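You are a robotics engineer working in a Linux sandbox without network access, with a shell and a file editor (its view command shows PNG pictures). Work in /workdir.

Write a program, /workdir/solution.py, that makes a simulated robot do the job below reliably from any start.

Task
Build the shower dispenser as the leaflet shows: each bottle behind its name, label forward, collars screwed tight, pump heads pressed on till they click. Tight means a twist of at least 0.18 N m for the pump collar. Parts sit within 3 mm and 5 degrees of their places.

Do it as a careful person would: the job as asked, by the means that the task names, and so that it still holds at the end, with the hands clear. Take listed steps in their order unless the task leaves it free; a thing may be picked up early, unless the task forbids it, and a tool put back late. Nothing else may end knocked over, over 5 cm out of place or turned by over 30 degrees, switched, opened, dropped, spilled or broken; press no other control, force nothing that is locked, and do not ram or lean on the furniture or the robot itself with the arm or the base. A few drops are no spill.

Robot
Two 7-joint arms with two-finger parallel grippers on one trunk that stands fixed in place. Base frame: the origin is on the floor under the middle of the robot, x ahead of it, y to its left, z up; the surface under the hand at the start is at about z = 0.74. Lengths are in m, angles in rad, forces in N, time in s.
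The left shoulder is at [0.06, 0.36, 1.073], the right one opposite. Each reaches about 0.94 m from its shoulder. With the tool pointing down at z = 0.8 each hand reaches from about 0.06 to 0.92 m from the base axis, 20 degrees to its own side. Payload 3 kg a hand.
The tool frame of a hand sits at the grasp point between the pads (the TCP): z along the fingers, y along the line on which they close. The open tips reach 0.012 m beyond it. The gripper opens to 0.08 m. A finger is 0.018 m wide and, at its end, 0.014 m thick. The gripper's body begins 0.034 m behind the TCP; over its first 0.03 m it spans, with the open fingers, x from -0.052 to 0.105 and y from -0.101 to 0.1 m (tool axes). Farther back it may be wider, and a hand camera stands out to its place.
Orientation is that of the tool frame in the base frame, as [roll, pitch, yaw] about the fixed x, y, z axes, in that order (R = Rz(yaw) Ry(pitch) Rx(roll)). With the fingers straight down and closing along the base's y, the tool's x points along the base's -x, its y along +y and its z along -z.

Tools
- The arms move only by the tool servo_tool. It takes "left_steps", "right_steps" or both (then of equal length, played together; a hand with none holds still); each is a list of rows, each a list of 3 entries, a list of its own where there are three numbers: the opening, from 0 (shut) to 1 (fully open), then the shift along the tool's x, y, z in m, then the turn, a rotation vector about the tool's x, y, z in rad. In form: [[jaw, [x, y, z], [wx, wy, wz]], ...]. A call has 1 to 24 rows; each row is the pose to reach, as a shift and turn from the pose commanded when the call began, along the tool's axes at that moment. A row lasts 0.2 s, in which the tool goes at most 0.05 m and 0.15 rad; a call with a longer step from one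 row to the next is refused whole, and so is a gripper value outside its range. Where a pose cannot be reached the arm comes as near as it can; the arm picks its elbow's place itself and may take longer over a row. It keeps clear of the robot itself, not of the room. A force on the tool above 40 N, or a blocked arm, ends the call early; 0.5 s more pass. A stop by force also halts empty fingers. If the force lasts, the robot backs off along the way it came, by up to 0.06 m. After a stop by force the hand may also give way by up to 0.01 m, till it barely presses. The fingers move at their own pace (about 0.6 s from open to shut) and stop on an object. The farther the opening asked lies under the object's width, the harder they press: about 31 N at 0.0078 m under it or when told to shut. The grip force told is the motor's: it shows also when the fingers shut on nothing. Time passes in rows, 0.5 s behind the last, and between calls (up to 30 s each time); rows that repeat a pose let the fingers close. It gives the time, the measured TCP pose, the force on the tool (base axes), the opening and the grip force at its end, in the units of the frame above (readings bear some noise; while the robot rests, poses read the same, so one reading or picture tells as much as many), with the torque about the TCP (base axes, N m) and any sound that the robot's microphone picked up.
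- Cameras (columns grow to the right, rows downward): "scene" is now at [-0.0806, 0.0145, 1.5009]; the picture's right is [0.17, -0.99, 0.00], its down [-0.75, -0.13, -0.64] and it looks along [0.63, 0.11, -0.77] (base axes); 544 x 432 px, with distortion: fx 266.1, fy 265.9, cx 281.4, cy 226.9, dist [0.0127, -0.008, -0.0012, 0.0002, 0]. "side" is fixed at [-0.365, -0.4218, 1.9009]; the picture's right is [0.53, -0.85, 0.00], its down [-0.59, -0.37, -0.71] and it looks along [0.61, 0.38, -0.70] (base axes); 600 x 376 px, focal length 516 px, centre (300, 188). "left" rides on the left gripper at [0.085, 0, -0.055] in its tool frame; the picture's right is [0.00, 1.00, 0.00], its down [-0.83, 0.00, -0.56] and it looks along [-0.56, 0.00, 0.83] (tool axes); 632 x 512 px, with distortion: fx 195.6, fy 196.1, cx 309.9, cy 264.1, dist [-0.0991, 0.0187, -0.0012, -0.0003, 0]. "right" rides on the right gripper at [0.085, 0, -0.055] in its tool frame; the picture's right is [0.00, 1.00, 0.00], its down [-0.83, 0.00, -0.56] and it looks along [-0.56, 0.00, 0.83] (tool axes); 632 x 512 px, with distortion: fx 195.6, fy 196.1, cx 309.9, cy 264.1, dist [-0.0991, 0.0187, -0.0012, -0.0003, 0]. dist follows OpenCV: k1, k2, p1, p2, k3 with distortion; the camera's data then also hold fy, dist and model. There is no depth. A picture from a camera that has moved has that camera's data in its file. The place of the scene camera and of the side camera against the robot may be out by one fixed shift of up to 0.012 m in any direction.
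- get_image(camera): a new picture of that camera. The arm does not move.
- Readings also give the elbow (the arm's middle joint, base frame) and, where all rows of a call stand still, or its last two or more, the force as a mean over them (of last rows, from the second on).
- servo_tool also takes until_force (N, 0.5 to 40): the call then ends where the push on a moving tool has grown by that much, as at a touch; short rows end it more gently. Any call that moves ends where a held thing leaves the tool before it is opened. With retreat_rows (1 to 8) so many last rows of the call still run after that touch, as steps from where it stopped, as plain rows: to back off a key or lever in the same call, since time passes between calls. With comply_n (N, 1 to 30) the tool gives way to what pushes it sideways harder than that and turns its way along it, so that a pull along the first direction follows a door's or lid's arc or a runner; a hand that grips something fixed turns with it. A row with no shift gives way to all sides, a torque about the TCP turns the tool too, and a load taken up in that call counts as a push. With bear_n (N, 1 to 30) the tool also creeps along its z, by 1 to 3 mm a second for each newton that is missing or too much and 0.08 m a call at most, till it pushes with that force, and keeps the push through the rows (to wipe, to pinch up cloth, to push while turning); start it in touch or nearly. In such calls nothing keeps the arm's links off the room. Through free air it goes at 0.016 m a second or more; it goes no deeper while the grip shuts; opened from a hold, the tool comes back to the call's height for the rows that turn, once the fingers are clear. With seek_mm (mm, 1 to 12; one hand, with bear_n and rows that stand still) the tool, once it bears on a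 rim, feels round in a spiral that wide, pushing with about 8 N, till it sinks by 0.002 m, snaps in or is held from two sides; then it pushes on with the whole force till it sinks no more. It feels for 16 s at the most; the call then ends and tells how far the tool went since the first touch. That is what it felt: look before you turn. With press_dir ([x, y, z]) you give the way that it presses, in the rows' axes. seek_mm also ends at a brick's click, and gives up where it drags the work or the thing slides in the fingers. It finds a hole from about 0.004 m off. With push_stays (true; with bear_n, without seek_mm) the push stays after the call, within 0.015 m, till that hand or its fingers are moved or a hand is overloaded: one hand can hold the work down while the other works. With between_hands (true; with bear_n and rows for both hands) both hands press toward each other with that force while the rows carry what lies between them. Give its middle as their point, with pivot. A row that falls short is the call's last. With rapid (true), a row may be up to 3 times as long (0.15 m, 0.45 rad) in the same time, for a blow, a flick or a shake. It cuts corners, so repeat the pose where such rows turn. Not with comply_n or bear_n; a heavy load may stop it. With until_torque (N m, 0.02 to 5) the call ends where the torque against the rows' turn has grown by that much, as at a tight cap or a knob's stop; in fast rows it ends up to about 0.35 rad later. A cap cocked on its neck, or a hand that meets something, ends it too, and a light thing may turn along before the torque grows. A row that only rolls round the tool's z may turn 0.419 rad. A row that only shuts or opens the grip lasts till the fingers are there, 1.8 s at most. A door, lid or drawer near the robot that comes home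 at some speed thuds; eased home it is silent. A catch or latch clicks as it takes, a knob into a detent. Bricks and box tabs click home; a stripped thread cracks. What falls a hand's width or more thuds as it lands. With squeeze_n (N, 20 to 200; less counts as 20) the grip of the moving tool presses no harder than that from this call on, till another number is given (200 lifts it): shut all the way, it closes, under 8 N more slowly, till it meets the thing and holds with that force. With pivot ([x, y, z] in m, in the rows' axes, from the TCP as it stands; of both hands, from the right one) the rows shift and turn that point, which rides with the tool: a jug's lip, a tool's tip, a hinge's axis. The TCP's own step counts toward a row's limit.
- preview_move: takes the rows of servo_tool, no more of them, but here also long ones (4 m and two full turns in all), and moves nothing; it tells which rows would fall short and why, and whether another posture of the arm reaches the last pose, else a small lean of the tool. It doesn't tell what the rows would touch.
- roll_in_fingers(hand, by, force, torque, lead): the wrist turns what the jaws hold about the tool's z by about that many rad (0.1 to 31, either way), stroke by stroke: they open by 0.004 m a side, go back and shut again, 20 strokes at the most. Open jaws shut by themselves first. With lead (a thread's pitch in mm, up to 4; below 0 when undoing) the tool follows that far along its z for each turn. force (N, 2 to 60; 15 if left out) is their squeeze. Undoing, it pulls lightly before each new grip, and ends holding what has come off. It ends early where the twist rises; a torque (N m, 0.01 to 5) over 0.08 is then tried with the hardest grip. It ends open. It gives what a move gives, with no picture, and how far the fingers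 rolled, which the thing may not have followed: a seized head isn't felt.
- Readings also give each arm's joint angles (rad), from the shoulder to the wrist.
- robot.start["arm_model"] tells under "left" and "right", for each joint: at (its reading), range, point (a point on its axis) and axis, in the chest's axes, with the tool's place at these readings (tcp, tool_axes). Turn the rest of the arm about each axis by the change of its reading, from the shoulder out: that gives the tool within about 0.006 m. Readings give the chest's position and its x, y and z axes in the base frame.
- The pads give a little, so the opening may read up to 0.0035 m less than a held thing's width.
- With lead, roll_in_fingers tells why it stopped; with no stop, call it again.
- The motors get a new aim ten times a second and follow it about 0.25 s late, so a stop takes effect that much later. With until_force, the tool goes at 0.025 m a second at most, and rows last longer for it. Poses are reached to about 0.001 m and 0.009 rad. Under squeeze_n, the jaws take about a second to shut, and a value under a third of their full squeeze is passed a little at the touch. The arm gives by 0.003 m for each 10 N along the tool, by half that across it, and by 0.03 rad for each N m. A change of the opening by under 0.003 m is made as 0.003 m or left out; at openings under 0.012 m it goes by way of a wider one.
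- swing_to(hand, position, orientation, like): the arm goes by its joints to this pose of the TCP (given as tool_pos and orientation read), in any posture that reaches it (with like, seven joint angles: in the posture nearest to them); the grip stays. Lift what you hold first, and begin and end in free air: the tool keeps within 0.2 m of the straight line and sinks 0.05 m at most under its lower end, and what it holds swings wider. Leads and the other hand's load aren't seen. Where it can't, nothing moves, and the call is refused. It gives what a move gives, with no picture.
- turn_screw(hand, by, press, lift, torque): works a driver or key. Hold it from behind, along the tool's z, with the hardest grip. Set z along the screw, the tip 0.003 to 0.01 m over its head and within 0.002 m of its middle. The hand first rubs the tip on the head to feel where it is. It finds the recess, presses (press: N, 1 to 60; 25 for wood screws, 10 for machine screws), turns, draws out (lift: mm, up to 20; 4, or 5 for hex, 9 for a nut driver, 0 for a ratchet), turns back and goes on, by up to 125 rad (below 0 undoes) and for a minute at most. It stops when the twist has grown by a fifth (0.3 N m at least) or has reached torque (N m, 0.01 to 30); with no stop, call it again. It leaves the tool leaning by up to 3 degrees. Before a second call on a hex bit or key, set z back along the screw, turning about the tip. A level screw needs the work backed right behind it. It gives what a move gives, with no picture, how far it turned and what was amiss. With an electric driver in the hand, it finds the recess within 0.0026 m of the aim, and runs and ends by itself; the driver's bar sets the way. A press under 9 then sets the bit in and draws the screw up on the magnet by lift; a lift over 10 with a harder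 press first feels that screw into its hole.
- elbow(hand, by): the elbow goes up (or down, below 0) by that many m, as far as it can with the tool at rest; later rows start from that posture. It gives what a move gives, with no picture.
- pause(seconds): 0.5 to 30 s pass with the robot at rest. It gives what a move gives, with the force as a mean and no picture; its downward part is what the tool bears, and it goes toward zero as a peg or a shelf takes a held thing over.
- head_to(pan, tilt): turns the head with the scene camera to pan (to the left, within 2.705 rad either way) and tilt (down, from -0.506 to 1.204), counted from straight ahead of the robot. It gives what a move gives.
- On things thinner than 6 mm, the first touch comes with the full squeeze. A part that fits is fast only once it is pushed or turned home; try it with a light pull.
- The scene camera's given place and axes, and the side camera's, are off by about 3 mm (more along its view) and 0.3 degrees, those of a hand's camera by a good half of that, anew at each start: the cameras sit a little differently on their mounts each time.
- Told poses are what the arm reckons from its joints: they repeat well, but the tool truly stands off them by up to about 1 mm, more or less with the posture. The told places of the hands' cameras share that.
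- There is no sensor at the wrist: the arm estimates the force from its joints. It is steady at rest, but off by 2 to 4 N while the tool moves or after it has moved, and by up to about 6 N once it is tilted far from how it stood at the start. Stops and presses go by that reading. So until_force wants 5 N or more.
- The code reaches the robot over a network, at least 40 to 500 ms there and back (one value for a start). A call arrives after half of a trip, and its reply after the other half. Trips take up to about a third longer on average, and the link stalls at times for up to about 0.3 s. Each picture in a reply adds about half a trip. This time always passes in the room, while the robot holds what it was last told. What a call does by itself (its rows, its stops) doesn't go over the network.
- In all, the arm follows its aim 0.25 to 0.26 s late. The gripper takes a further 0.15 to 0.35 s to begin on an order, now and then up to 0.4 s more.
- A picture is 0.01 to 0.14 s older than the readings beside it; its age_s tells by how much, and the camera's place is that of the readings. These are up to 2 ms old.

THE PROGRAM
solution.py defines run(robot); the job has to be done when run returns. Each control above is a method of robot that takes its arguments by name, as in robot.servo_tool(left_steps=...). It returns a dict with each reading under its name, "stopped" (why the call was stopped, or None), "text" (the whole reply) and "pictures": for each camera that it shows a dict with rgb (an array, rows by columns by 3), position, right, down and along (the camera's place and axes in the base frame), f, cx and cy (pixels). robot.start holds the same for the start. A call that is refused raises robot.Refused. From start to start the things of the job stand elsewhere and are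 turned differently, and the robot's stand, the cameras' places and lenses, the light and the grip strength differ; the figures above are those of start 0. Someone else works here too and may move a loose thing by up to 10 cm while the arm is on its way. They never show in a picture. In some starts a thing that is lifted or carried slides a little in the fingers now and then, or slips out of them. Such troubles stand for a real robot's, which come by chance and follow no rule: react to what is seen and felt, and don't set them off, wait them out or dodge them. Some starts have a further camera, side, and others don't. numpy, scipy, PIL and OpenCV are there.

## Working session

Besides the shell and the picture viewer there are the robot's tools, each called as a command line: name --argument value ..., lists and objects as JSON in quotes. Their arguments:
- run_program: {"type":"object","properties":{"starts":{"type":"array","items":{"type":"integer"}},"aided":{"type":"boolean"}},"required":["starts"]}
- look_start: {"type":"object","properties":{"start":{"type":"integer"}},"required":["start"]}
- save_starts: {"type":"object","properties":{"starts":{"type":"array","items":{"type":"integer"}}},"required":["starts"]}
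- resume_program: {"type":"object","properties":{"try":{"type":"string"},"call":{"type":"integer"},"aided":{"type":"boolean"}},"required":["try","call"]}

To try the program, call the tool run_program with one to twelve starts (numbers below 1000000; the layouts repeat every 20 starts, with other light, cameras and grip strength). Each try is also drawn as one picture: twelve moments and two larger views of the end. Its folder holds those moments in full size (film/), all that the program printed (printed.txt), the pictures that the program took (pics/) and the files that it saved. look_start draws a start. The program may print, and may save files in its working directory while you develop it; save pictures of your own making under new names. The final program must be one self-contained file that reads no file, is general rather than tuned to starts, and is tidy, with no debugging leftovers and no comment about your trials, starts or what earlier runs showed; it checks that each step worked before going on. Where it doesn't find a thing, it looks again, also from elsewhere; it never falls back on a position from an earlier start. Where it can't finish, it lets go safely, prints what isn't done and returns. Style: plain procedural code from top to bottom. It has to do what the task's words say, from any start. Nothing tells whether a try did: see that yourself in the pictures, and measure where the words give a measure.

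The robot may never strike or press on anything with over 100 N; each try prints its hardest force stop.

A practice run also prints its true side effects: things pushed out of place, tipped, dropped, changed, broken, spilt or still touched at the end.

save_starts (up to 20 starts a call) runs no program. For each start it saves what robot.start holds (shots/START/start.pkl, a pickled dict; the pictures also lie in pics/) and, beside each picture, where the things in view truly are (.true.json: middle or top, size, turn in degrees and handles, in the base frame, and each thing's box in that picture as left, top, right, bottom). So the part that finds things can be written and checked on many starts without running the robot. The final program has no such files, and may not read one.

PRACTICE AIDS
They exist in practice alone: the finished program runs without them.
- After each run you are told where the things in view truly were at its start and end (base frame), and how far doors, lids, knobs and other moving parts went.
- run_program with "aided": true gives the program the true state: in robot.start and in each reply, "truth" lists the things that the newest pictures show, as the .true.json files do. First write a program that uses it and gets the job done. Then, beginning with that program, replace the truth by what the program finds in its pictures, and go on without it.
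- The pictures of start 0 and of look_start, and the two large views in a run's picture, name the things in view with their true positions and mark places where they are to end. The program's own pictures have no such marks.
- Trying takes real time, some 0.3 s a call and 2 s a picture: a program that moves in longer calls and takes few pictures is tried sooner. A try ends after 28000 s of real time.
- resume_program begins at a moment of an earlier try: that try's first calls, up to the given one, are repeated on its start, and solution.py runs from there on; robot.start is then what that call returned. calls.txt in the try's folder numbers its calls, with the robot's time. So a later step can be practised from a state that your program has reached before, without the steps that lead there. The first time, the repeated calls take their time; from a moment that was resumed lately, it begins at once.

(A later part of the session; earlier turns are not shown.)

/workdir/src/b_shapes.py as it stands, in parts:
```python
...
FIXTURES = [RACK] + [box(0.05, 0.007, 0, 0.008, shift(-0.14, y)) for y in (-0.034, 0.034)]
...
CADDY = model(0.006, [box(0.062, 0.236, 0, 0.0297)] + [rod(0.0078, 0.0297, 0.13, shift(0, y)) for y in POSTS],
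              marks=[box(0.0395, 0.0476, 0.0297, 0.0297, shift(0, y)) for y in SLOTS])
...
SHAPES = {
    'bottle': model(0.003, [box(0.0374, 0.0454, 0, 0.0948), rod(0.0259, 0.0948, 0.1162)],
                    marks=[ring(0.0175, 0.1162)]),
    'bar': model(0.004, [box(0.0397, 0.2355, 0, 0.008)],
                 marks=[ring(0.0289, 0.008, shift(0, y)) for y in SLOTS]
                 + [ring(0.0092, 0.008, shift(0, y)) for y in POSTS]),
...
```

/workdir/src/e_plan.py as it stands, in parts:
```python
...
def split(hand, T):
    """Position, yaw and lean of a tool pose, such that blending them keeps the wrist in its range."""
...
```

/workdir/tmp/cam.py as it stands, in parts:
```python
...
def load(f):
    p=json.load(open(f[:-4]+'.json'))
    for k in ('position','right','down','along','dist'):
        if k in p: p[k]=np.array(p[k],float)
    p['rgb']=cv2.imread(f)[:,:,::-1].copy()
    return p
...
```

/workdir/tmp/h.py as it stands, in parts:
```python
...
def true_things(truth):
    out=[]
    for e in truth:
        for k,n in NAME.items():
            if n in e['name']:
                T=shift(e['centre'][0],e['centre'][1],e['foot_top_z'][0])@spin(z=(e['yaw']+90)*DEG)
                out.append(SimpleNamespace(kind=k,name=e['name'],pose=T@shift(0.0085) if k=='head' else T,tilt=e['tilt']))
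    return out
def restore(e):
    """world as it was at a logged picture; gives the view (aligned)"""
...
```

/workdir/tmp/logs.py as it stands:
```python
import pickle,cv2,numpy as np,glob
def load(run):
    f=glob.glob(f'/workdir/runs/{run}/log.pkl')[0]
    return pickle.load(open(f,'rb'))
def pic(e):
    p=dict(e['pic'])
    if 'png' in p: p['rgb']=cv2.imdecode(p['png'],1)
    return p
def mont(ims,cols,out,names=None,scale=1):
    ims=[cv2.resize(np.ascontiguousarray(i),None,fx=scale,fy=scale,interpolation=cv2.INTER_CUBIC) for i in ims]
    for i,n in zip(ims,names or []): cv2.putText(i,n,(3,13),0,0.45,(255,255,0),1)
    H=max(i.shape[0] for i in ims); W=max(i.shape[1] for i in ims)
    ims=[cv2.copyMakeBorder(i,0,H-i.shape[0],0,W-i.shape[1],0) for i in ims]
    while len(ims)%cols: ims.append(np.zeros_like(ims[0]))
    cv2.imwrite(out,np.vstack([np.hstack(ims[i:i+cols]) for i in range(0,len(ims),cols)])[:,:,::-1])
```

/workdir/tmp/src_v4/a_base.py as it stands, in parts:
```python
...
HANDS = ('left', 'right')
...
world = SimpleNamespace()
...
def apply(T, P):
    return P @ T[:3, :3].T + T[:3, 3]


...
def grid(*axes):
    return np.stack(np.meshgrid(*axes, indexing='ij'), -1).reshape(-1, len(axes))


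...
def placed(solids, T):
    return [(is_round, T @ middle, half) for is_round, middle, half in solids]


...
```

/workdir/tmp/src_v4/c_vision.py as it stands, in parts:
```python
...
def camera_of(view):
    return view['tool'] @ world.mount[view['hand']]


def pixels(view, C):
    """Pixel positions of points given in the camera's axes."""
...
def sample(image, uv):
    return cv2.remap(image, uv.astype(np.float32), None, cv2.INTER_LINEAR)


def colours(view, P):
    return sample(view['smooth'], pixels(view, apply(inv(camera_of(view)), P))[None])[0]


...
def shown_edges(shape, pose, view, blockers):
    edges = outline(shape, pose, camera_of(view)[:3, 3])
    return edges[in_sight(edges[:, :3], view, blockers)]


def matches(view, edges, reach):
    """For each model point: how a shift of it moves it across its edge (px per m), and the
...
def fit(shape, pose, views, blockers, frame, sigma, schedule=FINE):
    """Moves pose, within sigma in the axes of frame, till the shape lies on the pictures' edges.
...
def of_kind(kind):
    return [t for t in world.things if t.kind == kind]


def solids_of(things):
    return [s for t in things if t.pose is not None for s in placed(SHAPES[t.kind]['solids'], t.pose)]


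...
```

View /workdir/tmp/m.png

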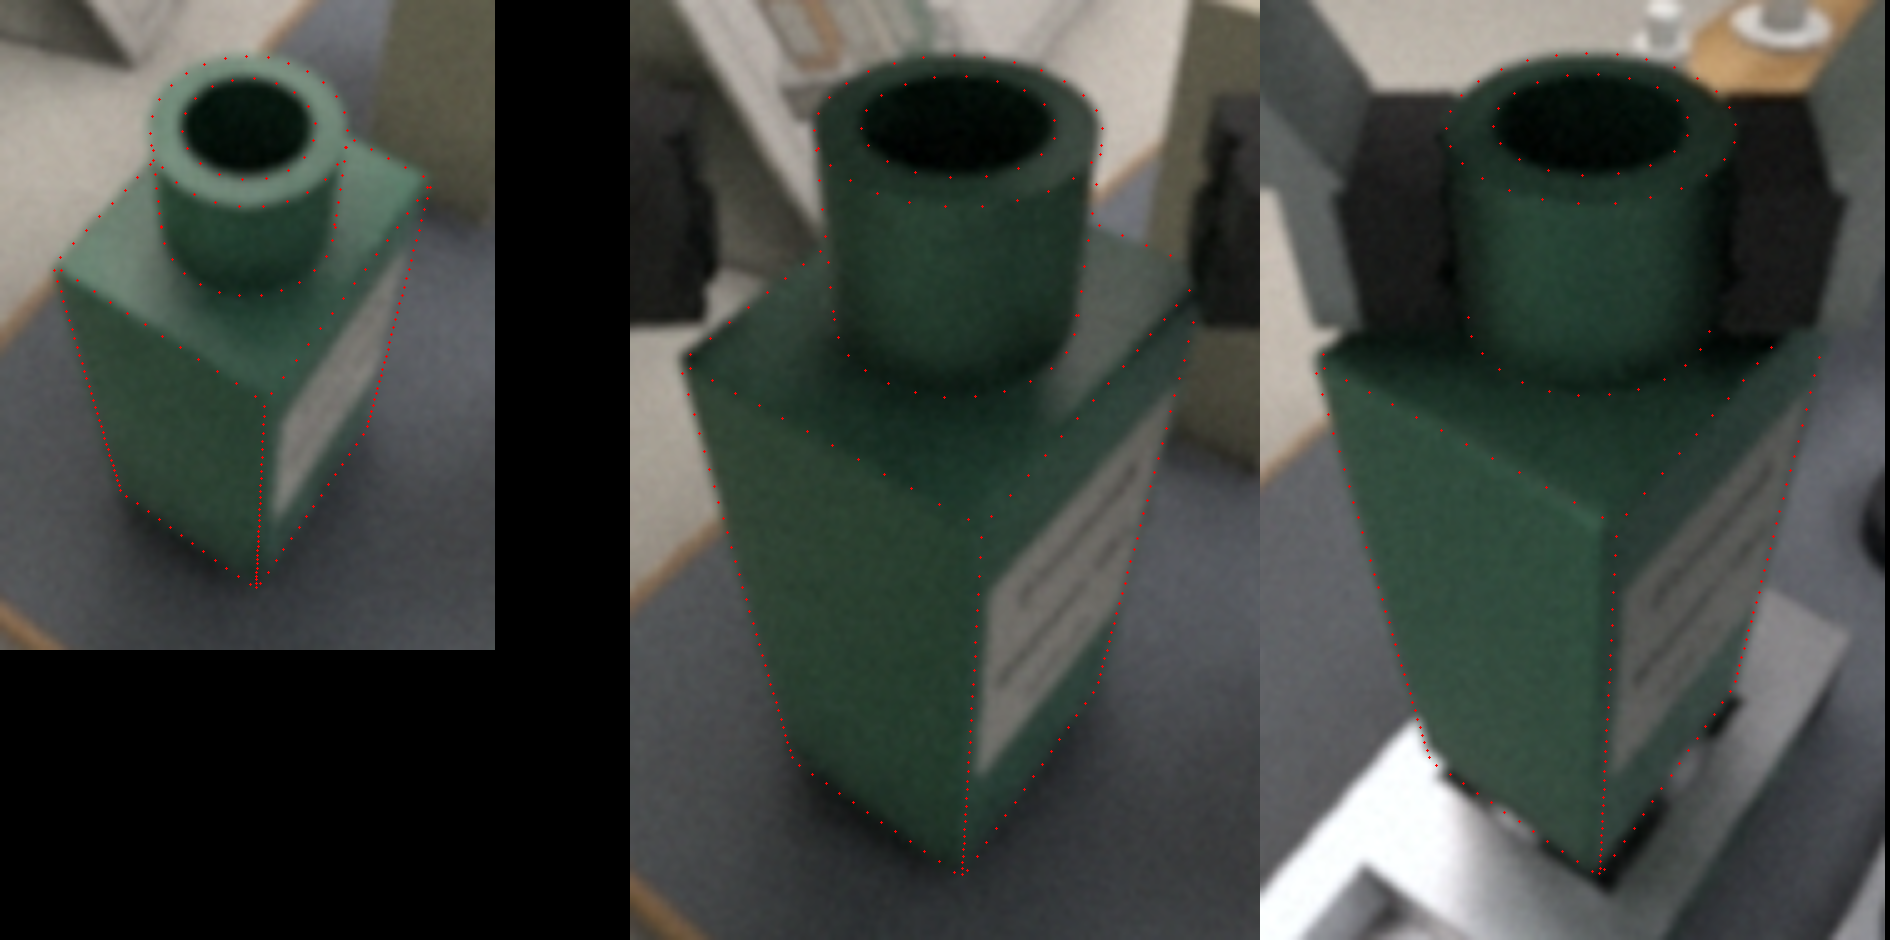

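```bash
cd /workdir/tmp && cat > t34.py <<'EOF'
from h import *
ims=[];names=[]
ys=np.arange(-.026,.0261,.00025); zs=np.arange(.1,-.003,-.00025)
for d in sorted(glob.glob('/workdir/runs/02[37]_*')):
    run=d.split('/')[-1]; L=load(run); best=None
    for e in L:
        if 'pic' in e and e['kit'] is not None and 'pick' in e['tag'] and e['n']<130:
            world.mount=e['mount']; eye=(e['T']@e['mount'][e['hand']])[:3,3]
            for t in true_things(e['truth']):
                if t.kind=='bottle' and t.tilt==0 and t.pose[2,3]<.754:
                    q=apply(inv(t.pose),eye)-[-.019,0,.055]; sc=-q[0]/norm(q)**2*(norm((e['T']-t.pose)[:2,3])<.02)
                    if best is None or sc>best[0]: best=(sc,e,t)
    sc,e,t=best
    if sc<2.2: continue
    v=restore(e); th=min(of_kind('bottle'),key=lambda b:norm((b.pose-t.pose)[:3,3]))
    pose=fit(SHAPES['bottle'],t.pose,[v],[],t.pose,[.001,.001,.0003,.002,.002,.003])[0]
    P=apply(pose,grid([-.019],ys,zs)); im=colours(v,P[:32000]); im=np.vstack([colours(v,P[i:i+30000]) for i in range(0,len(P),30000)]).reshape(len(ys),len(zs),3).transpose(1,0,2)
    gy=norm(np.gradient(im[(zs>.04)&(zs<.08)].mean(0),axis=0),axis=1); gz=norm(np.gradient(im[:,abs(ys)<.015].mean(1),axis=0),axis=1)
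    pk=lambda g,a,lo,hi:round(1000*a[np.argmax(g*(a>lo)*(a<hi))],1)
    print(run,t.name[7:12],round(sc,1),pk(gy,ys,-.021,-.014),pk(gy,ys,.014,.021),pk(gz,zs,.008,.036),pk(gz,zs,.074,.092))
    ims.append(im[:,::-1].astype(np.uint8)); names.append(run[9:])
mont(ims[:8],8,'m.png',names)
EOF
python3 t34.py
cat > t35.py <<'EOF'
from h import *
import collections
for d in sorted(glob.glob('/workdir/runs/02[378]_*')):
    run=d.split('/')[-1]; L=load(run); out=[]
    for hand in HANDS:
        es=[e for e in L if 'pic' in e and e['hand']==hand and e['kit'] is not None and len(e['bias'])==2]
        rows=[]
        for e in es[::max(1,len(es)//6)]:
            v=restore(e); E=shown_edges(CADDY,world.caddy,v,solids_of(world.things)+placed(FIXTURES,world.kit))
            if len(E)<20: continue
            cam=camera_of(v); C=apply(inv(cam),E[:,:3]); uv=pixels(v,C); al=pixels(v,C+1e-5*E[:,3:]@cam[:3,:3])-uv; al/=norm(al,axis=1,keepdims=True); ac=al[:,::-1]*[1,-1]
            pr=sample(v['smooth'],uv[:,None]+ac[:,None]*np.array([-2.5,2.5])[:,None]).mean(2)
            r,o,s=matches(v,E,3); j=s.argmax(1); i=np.arange(len(E))
            rows.append(np.c_[o[i,j]*np.sign(pr[:,1]-pr[:,0]),s[i,j],pr.max(1),pr.min(1)])
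        if not rows: continue
        R=np.vstack(rows); g=R[:,1]>.5; sat=R[:,2]>251
        out.append('%s sat %.2f both %.2f off sat %.2f unsat %.2f'%(hand[0],sat.mean(),(R[:,3]>245).mean(),np.median(R[g&sat,0]) if (g&sat).sum()>10 else np.nan,np.median(R[g&~sat,0])))
    print(run[9:],*out,sep=' | ',flush=True)
EOF
python3 t35.py
```

```text
023_start80 shamp 2.5 -19.0 18.8 32.5 80.7
023_start82 condi 3.4 -21.0 18.8 34.0 80.7
023_start84 condi 3.7 -19.5 19.0 34.0 80.5
023_start86 showe 2.7 -19.0 19.0 34.0 81.0
023_start89 showe 2.2 -19.5 19.3 33.0 80.5
80 | l sat 0.04 both 0.01 off sat -0.39 unsat -0.03 | r sat 0.06 both 0.01 off sat -0.01 unsat 0.13
82 | l sat 0.08 both 0.01 off sat -0.11 unsat -0.05 | r sat 0.04 both 0.00 off sat -0.24 unsat -0.17
84 | l sat 0.09 both 0.01 off sat -0.16 unsat -0.02 | r sat 0.03 both 0.00 off sat -0.18 unsat 0.09
86 | l sat 0.01 both 0.00 off sat -0.23 unsat -0.02 | r sat 0.04 both 0.00 off sat -0.06 unsat 0.01
89 | l sat 0.02 both 0.00 off sat -0.18 unsat 0.04 | r sat 0.00 both 0.00 off sat nan unsat -0.06Traceback (most recent call last):
  File "/workdir/tmp/t34.py", line 5, in <module>
    run=d.split('/')[-1]; L=load(run); best=None
                            ~~~~^^^^^
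  File "/workdir/tmp/logs.py", line 3, in load
    f=glob.glob(f'/workdir/runs/{run}/log.pkl')[0]
      ~~~~~~~~~~~~~~~~~~~~~~~~~~~~~~~~~~~~~~~~~^^^
IndexError: list index out of range
Traceback (most recent call last):
  File "/workdir/tmp/t35.py", line 4, in <module>
    run=d.split('/')[-1]; L=load(run); out=[]
                            ~~~~^^^^^
  File "/workdir/tmp/logs.py", line 3, in load
    f=glob.glob(f'/workdir/runs/{run}/log.pkl')[0]
      ~~~~~~~~~~~~~~~~~~~~~~~~~~~~~~~~~~~~~~~~~^^^
IndexError: list index out of range
```

View /workdir/tmp/m.png

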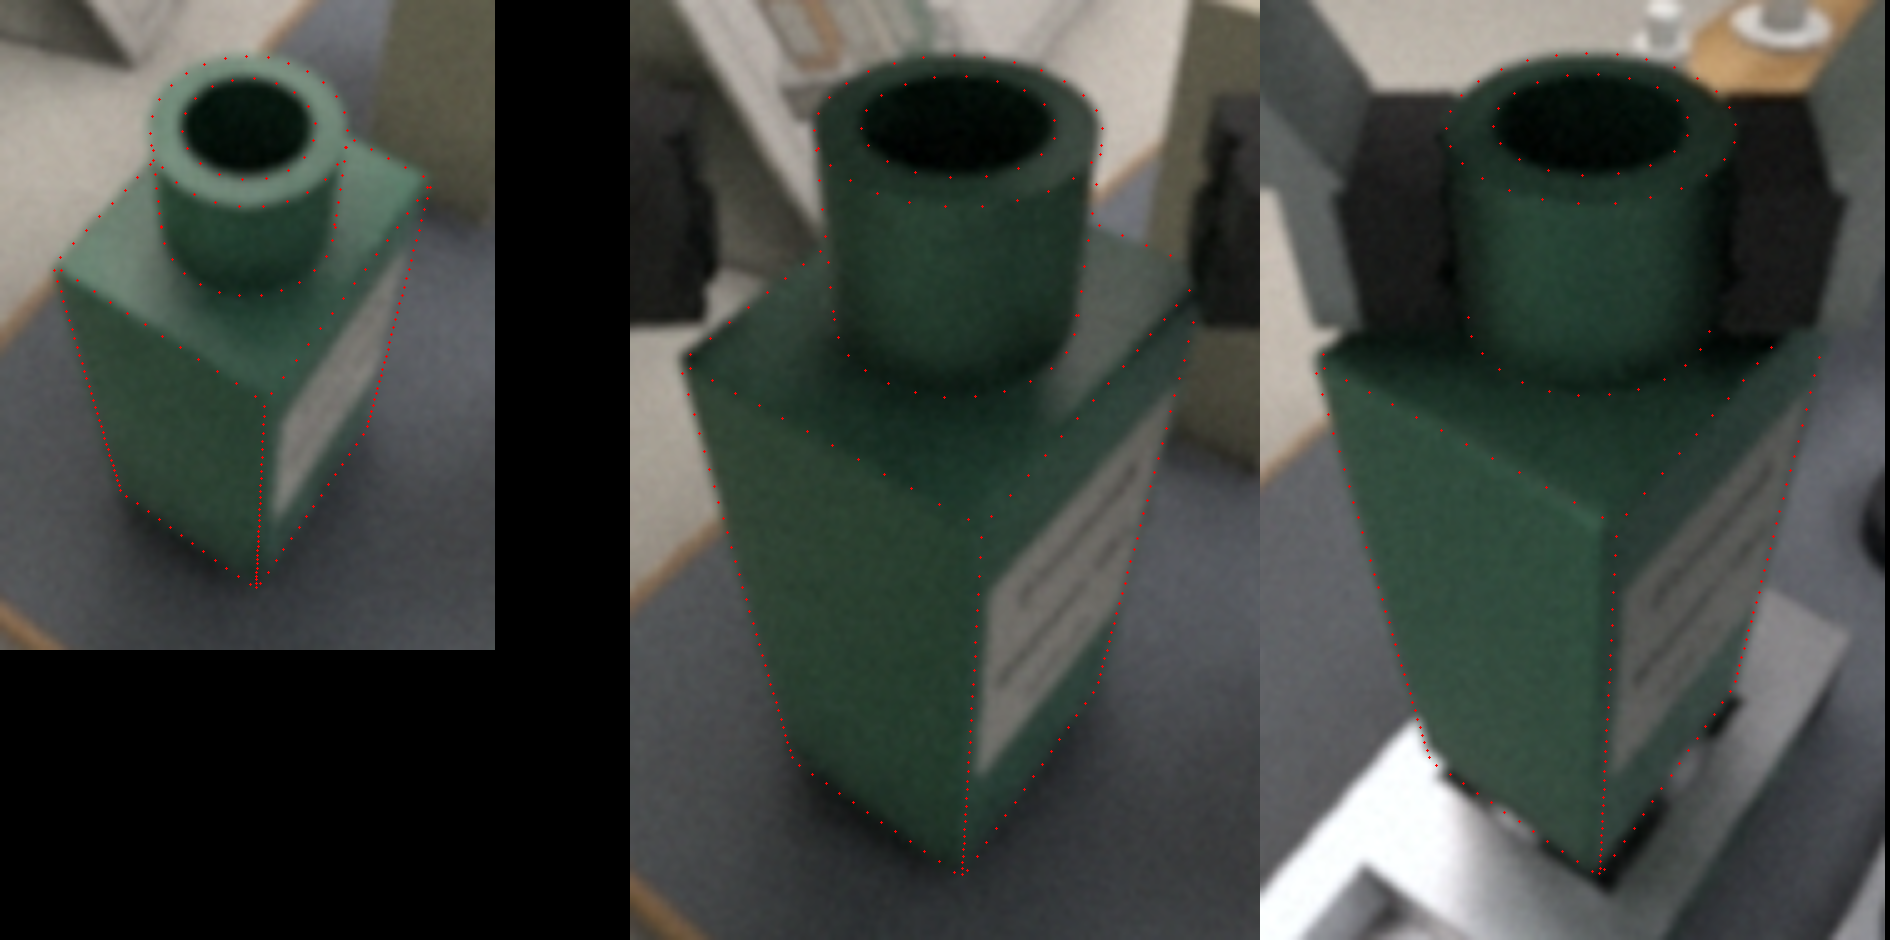

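```bash
cd /workdir/tmp && sed -i "s#_\*')):#_*/log.pkl')):#; s#d.split('/')\[-1\]#d.split('/')[-2]#" t34.py t35.py && (python3 t34.py > o1.txt & python3 t35.py > o2.txt; wait); tail -n +6 o1.txt; tail -n +6 o2.txt; python3 - <<'EOF'
import glob,cv2,numpy as np
out=[]
for d in sorted(glob.glob('/workdir/runs/0*')):
    for h in('left','right'):
        fs=sorted(glob.glob(d+f'/pics/*{h}.png'))[1:4]
        if len(fs)==3:
            out.append((round(np.mean([(cv2.imread(f).min(2)>250).mean() for f in fs]),3),round(np.mean([cv2.imread(f).mean() for f in fs])),d[14:],h))
out.sort(); print(len(out)); print(out[-14:]); print(sorted(out,key=lambda o:o[1])[:6])
EOF
```

```text
023_start91 condi 3.3 -19.5 18.5 33.7 80.7
023_start92 condi 2.8 -19.5 19.0 33.5 80.5
023_start93 condi 2.8 -20.0 19.0 34.0 80.5
023_start94 condi 3.1 -19.2 19.0 33.7 80.5
027_start101 condi 2.7 -19.5 18.8 33.7 80.5
027_start103 showe 2.7 -20.0 18.5 33.5 80.2
027_start105 shamp 2.5 -19.5 19.0 33.5 80.7
027_start107 shamp 2.5 -19.5 19.3 33.0 80.5
027_start110 showe 2.5 -19.5 18.8 33.2 80.5
027_start95 shamp 2.4 -19.5 19.0 33.2 80.5
027_start96 condi 2.9 -19.5 18.8 34.2 80.7
027_start98 condi 2.4 -20.0 19.0 32.7 80.2
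027_start99 condi 2.7 -21.0 18.8 33.5 80.5
91 | l sat 0.04 both 0.00 off sat -0.26 unsat 0.00 | r sat 0.00 both 0.00 off sat nan unsat 0.07
92 | l sat 0.05 both 0.01 off sat -0.10 unsat 0.07 | r sat 0.00 both 0.00 off sat nan unsat 0.05
93 | l sat 0.00 both 0.00 off sat nan unsat 0.03 | r sat 0.00 both 0.00 off sat nan unsat 0.08
94 | l sat 0.04 both 0.00 off sat -0.24 unsat -0.00 | r sat 0.01 both 0.00 off sat nan unsat 0.13
101 | l sat 0.15 both 0.02 off sat -0.19 unsat -0.02 | r sat 0.10 both 0.00 off sat -0.15 unsat 0.09
103 | l sat 0.30 both 0.04 off sat -0.23 unsat 0.06 | r sat 0.07 both 0.00 off sat -0.05 unsat -0.00
105 | l sat 0.09 both 0.00 off sat 0.05 unsat 0.14 | r sat 0.05 both 0.00 off sat -0.10 unsat 0.05
107 | l sat 0.16 both 0.01 off sat -0.24 unsat 0.03 | r sat 0.01 both 0.00 off sat nan unsat 0.05
110 | l sat 0.06 both 0.01 off sat 0.07 unsat 0.01 | r sat 0.06 both 0.00 off sat -0.06 unsat -0.01
95 | l sat 0.10 both 0.02 off sat -0.14 unsat 0.03 | r sat 0.03 both 0.00 off sat -0.25 unsat -0.06
96 | l sat 0.16 both 0.01 off sat -0.13 unsat 0.01 | r sat 0.01 both 0.00 off sat nan unsat -0.02
97 | l sat 0.00 both 0.00 off sat nan unsat 0.02 | r sat 0.00 both 0.00 off sat nan unsat -0.03
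98 | l sat 0.05 both 0.00 off sat -0.25 unsat -0.05 | r sat 0.02 both 0.00 off sat -0.01 unsat 0.05
99 | l sat 0.01 both 0.00 off sat -0.09 unsat 0.07 | r sat 0.05 both 0.00 off sat 0.01 unsat 0.05
111 | l sat 0.36 both 0.06 off sat -0.50 unsat -0.04
112 | l sat 0.11 both 0.02 off sat -0.34 unsat -0.11
113 | l sat 0.06 both 0.00 off sat -0.14 unsat -0.06 | r sat 0.01 both 0.00 off sat nan unsat 0.05
120 | l sat 0.00 both 0.02 off sat nan unsat 0.15 | r sat 0.10 both 0.00 off sat -0.25 unsat -0.16
32
[(np.float64(0.004), 123, '027_start105', 'left'), (np.float64(0.004), 145, '028_start111', 'right'), (np.float64(0.004), 147, '027_start96', 'right'), (np.float64(0.004), 149, '028_start120', 'right'), (np.float64(0.005), 114, '027_start98', 'left'), (np.float64(0.005), 119, '026_start94', 'left'), (np.float64(0.005), 138, '028_start112', 'right'), (np.float64(0.005), 147, '028_start120', 'left'), (np.float64(0.006), 123, '028_start112', 'left'), (np.float64(0.007), 125, '027_start101', 'left'), (np.float64(0.008), 144, '027_start107', 'left'), (np.float64(0.04), 145, '027_start101', 'right'), (np.float64(0.081), 167, '027_start103', 'left'), (np.float64(0.244), 192, '028_start111', 'left')]
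[(np.float64(0.0), 103, '025_start94', 'right'), (np.float64(0.0), 105, '027_start97', 'left'), (np.float64(0.002), 105, '026_start94', 'right'), (np.float64(0.0), 110, '028_start113', 'right'), (np.float64(0.0), 113, '027_start110', 'right'), (np.float64(0.001), 114, '027_start95', 'left')]
```

save_starts --starts '[200,201,202,203,204,205,206,207,208,209,210,211,212,213,214,215,216,217,218,219]'

```text
shots/200: start.pkl, pics/000_scene.true.json, pics/000_right.true.json, pics/000_left.true.json
shots/201: start.pkl, pics/000_scene.true.json, pics/000_right.true.json, pics/000_left.true.json
shots/202: start.pkl, pics/000_scene.true.json, pics/000_right.true.json, pics/000_left.true.json
shots/203: start.pkl, pics/000_scene.true.json, pics/000_right.true.json, pics/000_left.true.json
shots/204: start.pkl, pics/000_scene.true.json, pics/000_right.true.json, pics/000_left.true.json
shots/205: start.pkl, pics/000_scene.true.json, pics/000_right.true.json, pics/000_left.true.json
shots/206: start.pkl, pics/000_scene.true.json, pics/000_right.true.json, pics/000_left.true.json, pics/000_side.true.json
shots/207: start.pkl, pics/000_scene.true.json, pics/000_right.true.json, pics/000_left.true.json
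shots/208: start.pkl, pics/000_scene.true.json, pics/000_right.true.json, pics/000_left.true.json
shots/209: start.pkl, pics/000_scene.true.json, pics/000_right.true.json, pics/000_left.true.json
shots/210: start.pkl, pics/000_scene.true.json, pics/000_right.true.json, pics/000_left.true.json
shots/211: start.pkl, pics/000_scene.true.json, pics/000_right.true.json, pics/000_left.true.json
shots/212: start.pkl, pics/000_scene.true.json, pics/000_right.true.json, pics/000_left.true.json
shots/213: start.pkl, pics/000_scene.true.json, pics/000_right.true.json, pics/000_left.true.json
shots/214: start.pkl, pics/000_scene.true.json, pics/000_right.true.json, pics/000_left.true.json
shots/215: start.pkl, pics/000_scene.true.json, pics/000_right.true.json, pics/000_left.true.json
shots/216: start.pkl, pics/000_scene.true.json, pics/000_right.true.json, pics/000_left.true.json
shots/217: start.pkl, pics/000_scene.true.json, pics/000_right.true.json, pics/000_left.true.json
shots/218: start.pkl, pics/000_scene.true.json, pics/000_right.true.json, pics/000_left.true.json
shots/219: start.pkl, pics/000_scene.true.json, pics/000_right.true.json, pics/000_left.true.json, pics/000_side.true.json
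```

```bash
cd /workdir && du -sh shots/200 && df -h . | tail -1
```

```text
3.9M	shots/200
/dev/vda        252G  3.9G   78G   5% /
```

save_starts --starts '[220,221,222,223,224,225,226,227,228,229,230,231,232,233,234,235,236,237,238,239]'

```text
shots/220: start.pkl, pics/000_scene.true.json, pics/000_right.true.json, pics/000_left.true.json, pics/000_side.true.json
shots/221: start.pkl, pics/000_scene.true.json, pics/000_right.true.json, pics/000_left.true.json
shots/222: start.pkl, pics/000_scene.true.json, pics/000_right.true.json, pics/000_left.true.json
shots/223: start.pkl, pics/000_scene.true.json, pics/000_right.true.json, pics/000_left.true.json
shots/224: start.pkl, pics/000_scene.true.json, pics/000_right.true.json, pics/000_left.true.json
shots/225: start.pkl, pics/000_scene.true.json, pics/000_right.true.json, pics/000_left.true.json
shots/226: start.pkl, pics/000_scene.true.json, pics/000_right.true.json, pics/000_left.true.json
shots/227: start.pkl, pics/000_scene.true.json, pics/000_right.true.json, pics/000_left.true.json
shots/228: start.pkl, pics/000_scene.true.json, pics/000_right.true.json, pics/000_left.true.json
shots/229: start.pkl, pics/000_scene.true.json, pics/000_right.true.json, pics/000_left.true.json
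shots/230: start.pkl, pics/000_scene.true.json, pics/000_right.true.json, pics/000_left.true.json
shots/231: start.pkl, pics/000_scene.true.json, pics/000_right.true.json, pics/000_left.true.json
shots/232: start.pkl, pics/000_scene.true.json, pics/000_right.true.json, pics/000_left.true.json
shots/233: start.pkl, pics/000_scene.true.json, pics/000_right.true.json, pics/000_left.true.json
shots/234: start.pkl, pics/000_scene.true.json, pics/000_right.true.json, pics/000_left.true.json, pics/000_side.true.json
shots/235: start.pkl, pics/000_scene.true.json, pics/000_right.true.json, pics/000_left.true.json
shots/236: start.pkl, pics/000_scene.true.json, pics/000_right.true.json, pics/000_left.true.json
shots/237: start.pkl, pics/000_scene.true.json, pics/000_right.true.json, pics/000_left.true.json
shots/238: start.pkl, pics/000_scene.true.json, pics/000_right.true.json, pics/000_left.true.json
shots/239: start.pkl, pics/000_scene.true.json, pics/000_right.true.json, pics/000_left.true.json
```

save_starts --starts '[240,241,242,243,244,245,246,247,248,249,250,251,252,253,254,255,256,257,258,259]'

```text
shots/240: start.pkl, pics/000_scene.true.json, pics/000_right.true.json, pics/000_left.true.json, pics/000_side.true.json
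shots/241: start.pkl, pics/000_scene.true.json, pics/000_right.true.json, pics/000_left.true.json
shots/242: start.pkl, pics/000_scene.true.json, pics/000_right.true.json, pics/000_left.true.json
shots/243: start.pkl, pics/000_scene.true.json, pics/000_right.true.json, pics/000_left.true.json
shots/244: start.pkl, pics/000_scene.true.json, pics/000_right.true.json, pics/000_left.true.json
shots/245: start.pkl, pics/000_scene.true.json, pics/000_right.true.json, pics/000_left.true.json
shots/246: start.pkl, pics/000_scene.true.json, pics/000_right.true.json, pics/000_left.true.json
shots/247: start.pkl, pics/000_scene.true.json, pics/000_right.true.json, pics/000_left.true.json
shots/248: start.pkl, pics/000_scene.true.json, pics/000_right.true.json, pics/000_left.true.json
shots/249: start.pkl, pics/000_scene.true.json, pics/000_right.true.json, pics/000_left.true.json
shots/250: start.pkl, pics/000_scene.true.json, pics/000_right.true.json, pics/000_left.true.json
shots/251: start.pkl, pics/000_scene.true.json, pics/000_right.true.json, pics/000_left.true.json, pics/000_side.true.json
shots/252: start.pkl, pics/000_scene.true.json, pics/000_right.true.json, pics/000_left.true.json
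shots/253: start.pkl, pics/000_scene.true.json, pics/000_right.true.json, pics/000_left.true.json
shots/254: start.pkl, pics/000_scene.true.json, pics/000_right.true.json, pics/000_left.true.json
shots/255: start.pkl, pics/000_scene.true.json, pics/000_right.true.json, pics/000_left.true.json
shots/256: start.pkl, pics/000_scene.true.json, pics/000_right.true.json, pics/000_left.true.json
shots/257: start.pkl, pics/000_scene.true.json, pics/000_right.true.json, pics/000_left.true.json
shots/258: start.pkl, pics/000_scene.true.json, pics/000_right.true.json, pics/000_left.true.json
shots/259: start.pkl, pics/000_scene.true.json, pics/000_right.true.json, pics/000_left.true.json, pics/000_side.true.json
```

save_starts --starts '[260,261,262,263,264,265,266,267,268,269,270,271,272,273,274,275,276,277,278,279]'

```text
shots/260: start.pkl, pics/000_scene.true.json, pics/000_right.true.json, pics/000_left.true.json
shots/261: start.pkl, pics/000_scene.true.json, pics/000_right.true.json, pics/000_left.true.json
shots/262: start.pkl, pics/000_scene.true.json, pics/000_right.true.json, pics/000_left.true.json
shots/263: start.pkl, pics/000_scene.true.json, pics/000_right.true.json, pics/000_left.true.json
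shots/264: start.pkl, pics/000_scene.true.json, pics/000_right.true.json, pics/000_left.true.json
shots/265: start.pkl, pics/000_scene.true.json, pics/000_right.true.json, pics/000_left.true.json
shots/266: start.pkl, pics/000_scene.true.json, pics/000_right.true.json, pics/000_left.true.json, pics/000_side.true.json
shots/267: start.pkl, pics/000_scene.true.json, pics/000_right.true.json, pics/000_left.true.json
shots/268: start.pkl, pics/000_scene.true.json, pics/000_right.true.json, pics/000_left.true.json
shots/269: start.pkl, pics/000_scene.true.json, pics/000_right.true.json, pics/000_left.true.json
shots/270: start.pkl, pics/000_scene.true.json, pics/000_right.true.json, pics/000_left.true.json
shots/271: start.pkl, pics/000_scene.true.json, pics/000_right.true.json, pics/000_left.true.json
shots/272: start.pkl, pics/000_scene.true.json, pics/000_right.true.json, pics/000_left.true.json
shots/273: start.pkl, pics/000_scene.true.json, pics/000_right.true.json, pics/000_left.true.json
shots/274: start.pkl, pics/000_scene.true.json, pics/000_right.true.json, pics/000_left.true.json, pics/000_side.true.json
shots/275: start.pkl, pics/000_scene.true.json, pics/000_right.true.json, pics/000_left.true.json
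shots/276: start.pkl, pics/000_scene.true.json, pics/000_right.true.json, pics/000_left.true.json
shots/277: start.pkl, pics/000_scene.true.json, pics/000_right.true.json, pics/000_left.true.json
shots/278: start.pkl, pics/000_scene.true.json, pics/000_right.true.json, pics/000_left.true.json
shots/279: start.pkl, pics/000_scene.true.json, pics/000_right.true.json, pics/000_left.true.json
```

save_starts --starts '[280,281,282,283,284,285,286,287,288,289,290,291,292,293,294,295,296,297,298,299]'

```text
shots/280: start.pkl, pics/000_scene.true.json, pics/000_right.true.json, pics/000_left.true.json
shots/281: start.pkl, pics/000_scene.true.json, pics/000_right.true.json, pics/000_left.true.json
shots/282: start.pkl, pics/000_scene.true.json, pics/000_right.true.json, pics/000_left.true.json
shots/283: start.pkl, pics/000_scene.true.json, pics/000_right.true.json, pics/000_left.true.json
shots/284: start.pkl, pics/000_scene.true.json, pics/000_right.true.json, pics/000_left.true.json, pics/000_side.true.json
shots/285: start.pkl, pics/000_scene.true.json, pics/000_right.true.json, pics/000_left.true.json
shots/286: start.pkl, pics/000_scene.true.json, pics/000_right.true.json, pics/000_left.true.json
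shots/287: start.pkl, pics/000_scene.true.json, pics/000_right.true.json, pics/000_left.true.json
shots/288: start.pkl, pics/000_scene.true.json, pics/000_right.true.json, pics/000_left.true.json
shots/289: start.pkl, pics/000_scene.true.json, pics/000_right.true.json, pics/000_left.true.json, pics/000_side.true.json
shots/290: start.pkl, pics/000_scene.true.json, pics/000_right.true.json, pics/000_left.true.json
shots/291: start.pkl, pics/000_scene.true.json, pics/000_right.true.json, pics/000_left.true.json
shots/292: start.pkl, pics/000_scene.true.json, pics/000_right.true.json, pics/000_left.true.json
shots/293: start.pkl, pics/000_scene.true.json, pics/000_right.true.json, pics/000_left.true.json
shots/294: start.pkl, pics/000_scene.true.json, pics/000_right.true.json, pics/000_left.true.json
shots/295: start.pkl, pics/000_scene.true.json, pics/000_right.true.json, pics/000_left.true.json
shots/296: start.pkl, pics/000_scene.true.json, pics/000_right.true.json, pics/000_left.true.json
shots/297: start.pkl, pics/000_scene.true.json, pics/000_right.true.json, pics/000_left.true.json
shots/298: start.pkl, pics/000_scene.true.json, pics/000_right.true.json, pics/000_left.true.json
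shots/299: start.pkl, pics/000_scene.true.json, pics/000_right.true.json, pics/000_left.true.json
```

save_starts --starts '[300,301,302,303,304,305,306,307,308,309,310,311,312,313,314,315,316,317,111,103]'

```text
shots/300: start.pkl, pics/000_scene.true.json, pics/000_right.true.json, pics/000_left.true.json
shots/301: start.pkl, pics/000_scene.true.json, pics/000_right.true.json, pics/000_left.true.json
shots/302: start.pkl, pics/000_scene.true.json, pics/000_right.true.json, pics/000_left.true.json
shots/303: start.pkl, pics/000_scene.true.json, pics/000_right.true.json, pics/000_left.true.json
shots/304: start.pkl, pics/000_scene.true.json, pics/000_right.true.json, pics/000_left.true.json
shots/305: start.pkl, pics/000_scene.true.json, pics/000_right.true.json, pics/000_left.true.json
shots/306: start.pkl, pics/000_scene.true.json, pics/000_right.true.json, pics/000_left.true.json
shots/307: start.pkl, pics/000_scene.true.json, pics/000_right.true.json, pics/000_left.true.json
shots/308: start.pkl, pics/000_scene.true.json, pics/000_right.true.json, pics/000_left.true.json
shots/309: start.pkl, pics/000_scene.true.json, pics/000_right.true.json, pics/000_left.true.json
shots/310: start.pkl, pics/000_scene.true.json, pics/000_right.true.json, pics/000_left.true.json
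shots/311: start.pkl, pics/000_scene.true.json, pics/000_right.true.json, pics/000_left.true.json
shots/312: start.pkl, pics/000_scene.true.json, pics/000_right.true.json, pics/000_left.true.json
shots/313: start.pkl, pics/000_scene.true.json, pics/000_right.true.json, pics/000_left.true.json
shots/314: start.pkl, pics/000_scene.true.json, pics/000_right.true.json, pics/000_left.true.json
shots/315: start.pkl, pics/000_scene.true.json, pics/000_right.true.json, pics/000_left.true.json
shots/316: start.pkl, pics/000_scene.true.json, pics/000_right.true.json, pics/000_left.true.json
shots/317: start.pkl, pics/000_scene.true.json, pics/000_right.true.json, pics/000_left.true.json
shots/111: start.pkl, pics/000_scene.true.json, pics/000_right.true.json, pics/000_left.true.json
shots/103: start.pkl, pics/000_scene.true.json, pics/000_right.true.json, pics/000_left.true.json
```

```bash
cd /workdir/tmp && cat > t36.py <<'EOF'
import glob,cv2,numpy as np
out=[]
for d in sorted(glob.glob('/workdir/shots/???')):
    for h in('left','right'):
        im=cv2.imread(d+f'/pics/000_{h}.png').astype(np.float32); g=im.mean(2)
        palm=im[440:500,200:430]; nz=(palm-cv2.GaussianBlur(palm,(0,0),2)).std()
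        a=np.abs(cv2.Laplacian(cv2.GaussianBlur(g,(0,0),.6),-1)); b=np.abs(cv2.Laplacian(cv2.GaussianBlur(g,(0,0),1.6),-1))
        m=palm.mean((0,1))
        out.append((int(d[-3:]),h[0],round(float((im.min(2)>250).mean()),3),int(np.percentile(g,70)),round(float(nz),1),round(float(np.percentile(a,99.5)/np.percentile(b,99.5)),2),round(float(m[2]/m[0]),2)))
for k,name,sg in((2,'sat',-1),(3,'bright',-1),(3,'dark',1),(4,'noise',-1),(5,'blur',1),(6,'red',-1),(6,'blue',1)):
    print(name,[o[:2]+(o[k],) for o in sorted(out,key=lambda o:sg*o[k])[:7]],'median',np.median([o[k] for o in out]))
EOF
python3 t36.py
```

```text
sat [(111, 'l', 0.195), (283, 'l', 0.07), (283, 'r', 0.047), (103, 'l', 0.038), (227, 'r', 0.033), (284, 'r', 0.024), (296, 'r', 0.024)] median 0.0
bright [(111, 'l', 232), (265, 'l', 191), (251, 'l', 185), (226, 'l', 184), (252, 'l', 177), (211, 'l', 175), (312, 'l', 171)] median 128.0
dark [(261, 'l', 92), (208, 'r', 95), (220, 'r', 95), (268, 'l', 95), (253, 'l', 97), (308, 'l', 100), (308, 'r', 101)] median 128.0
noise [(103, 'r', 2.4), (213, 'l', 2.4), (215, 'l', 2.4), (221, 'r', 2.4), (249, 'l', 2.4), (264, 'l', 2.4), (295, 'r', 2.4)] median 1.3
blur [(310, 'l', 2.15), (233, 'r', 2.18), (238, 'l', 2.18), (229, 'l', 2.19), (245, 'l', 2.19), (257, 'l', 2.22), (303, 'r', 2.22)] median 3.1950000000000003
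red [(279, 'r', 1.41), (286, 'l', 1.36), (294, 'l', 1.33), (256, 'l', 1.32), (246, 'r', 1.27), (244, 'r', 1.26), (103, 'r', 1.25)] median 1.08
blue [(226, 'l', 0.9), (213, 'r', 0.91), (287, 'l', 0.91), (213, 'l', 0.92), (259, 'l', 0.93), (275, 'r', 0.93), (231, 'l', 0.94)] median 1.08
```

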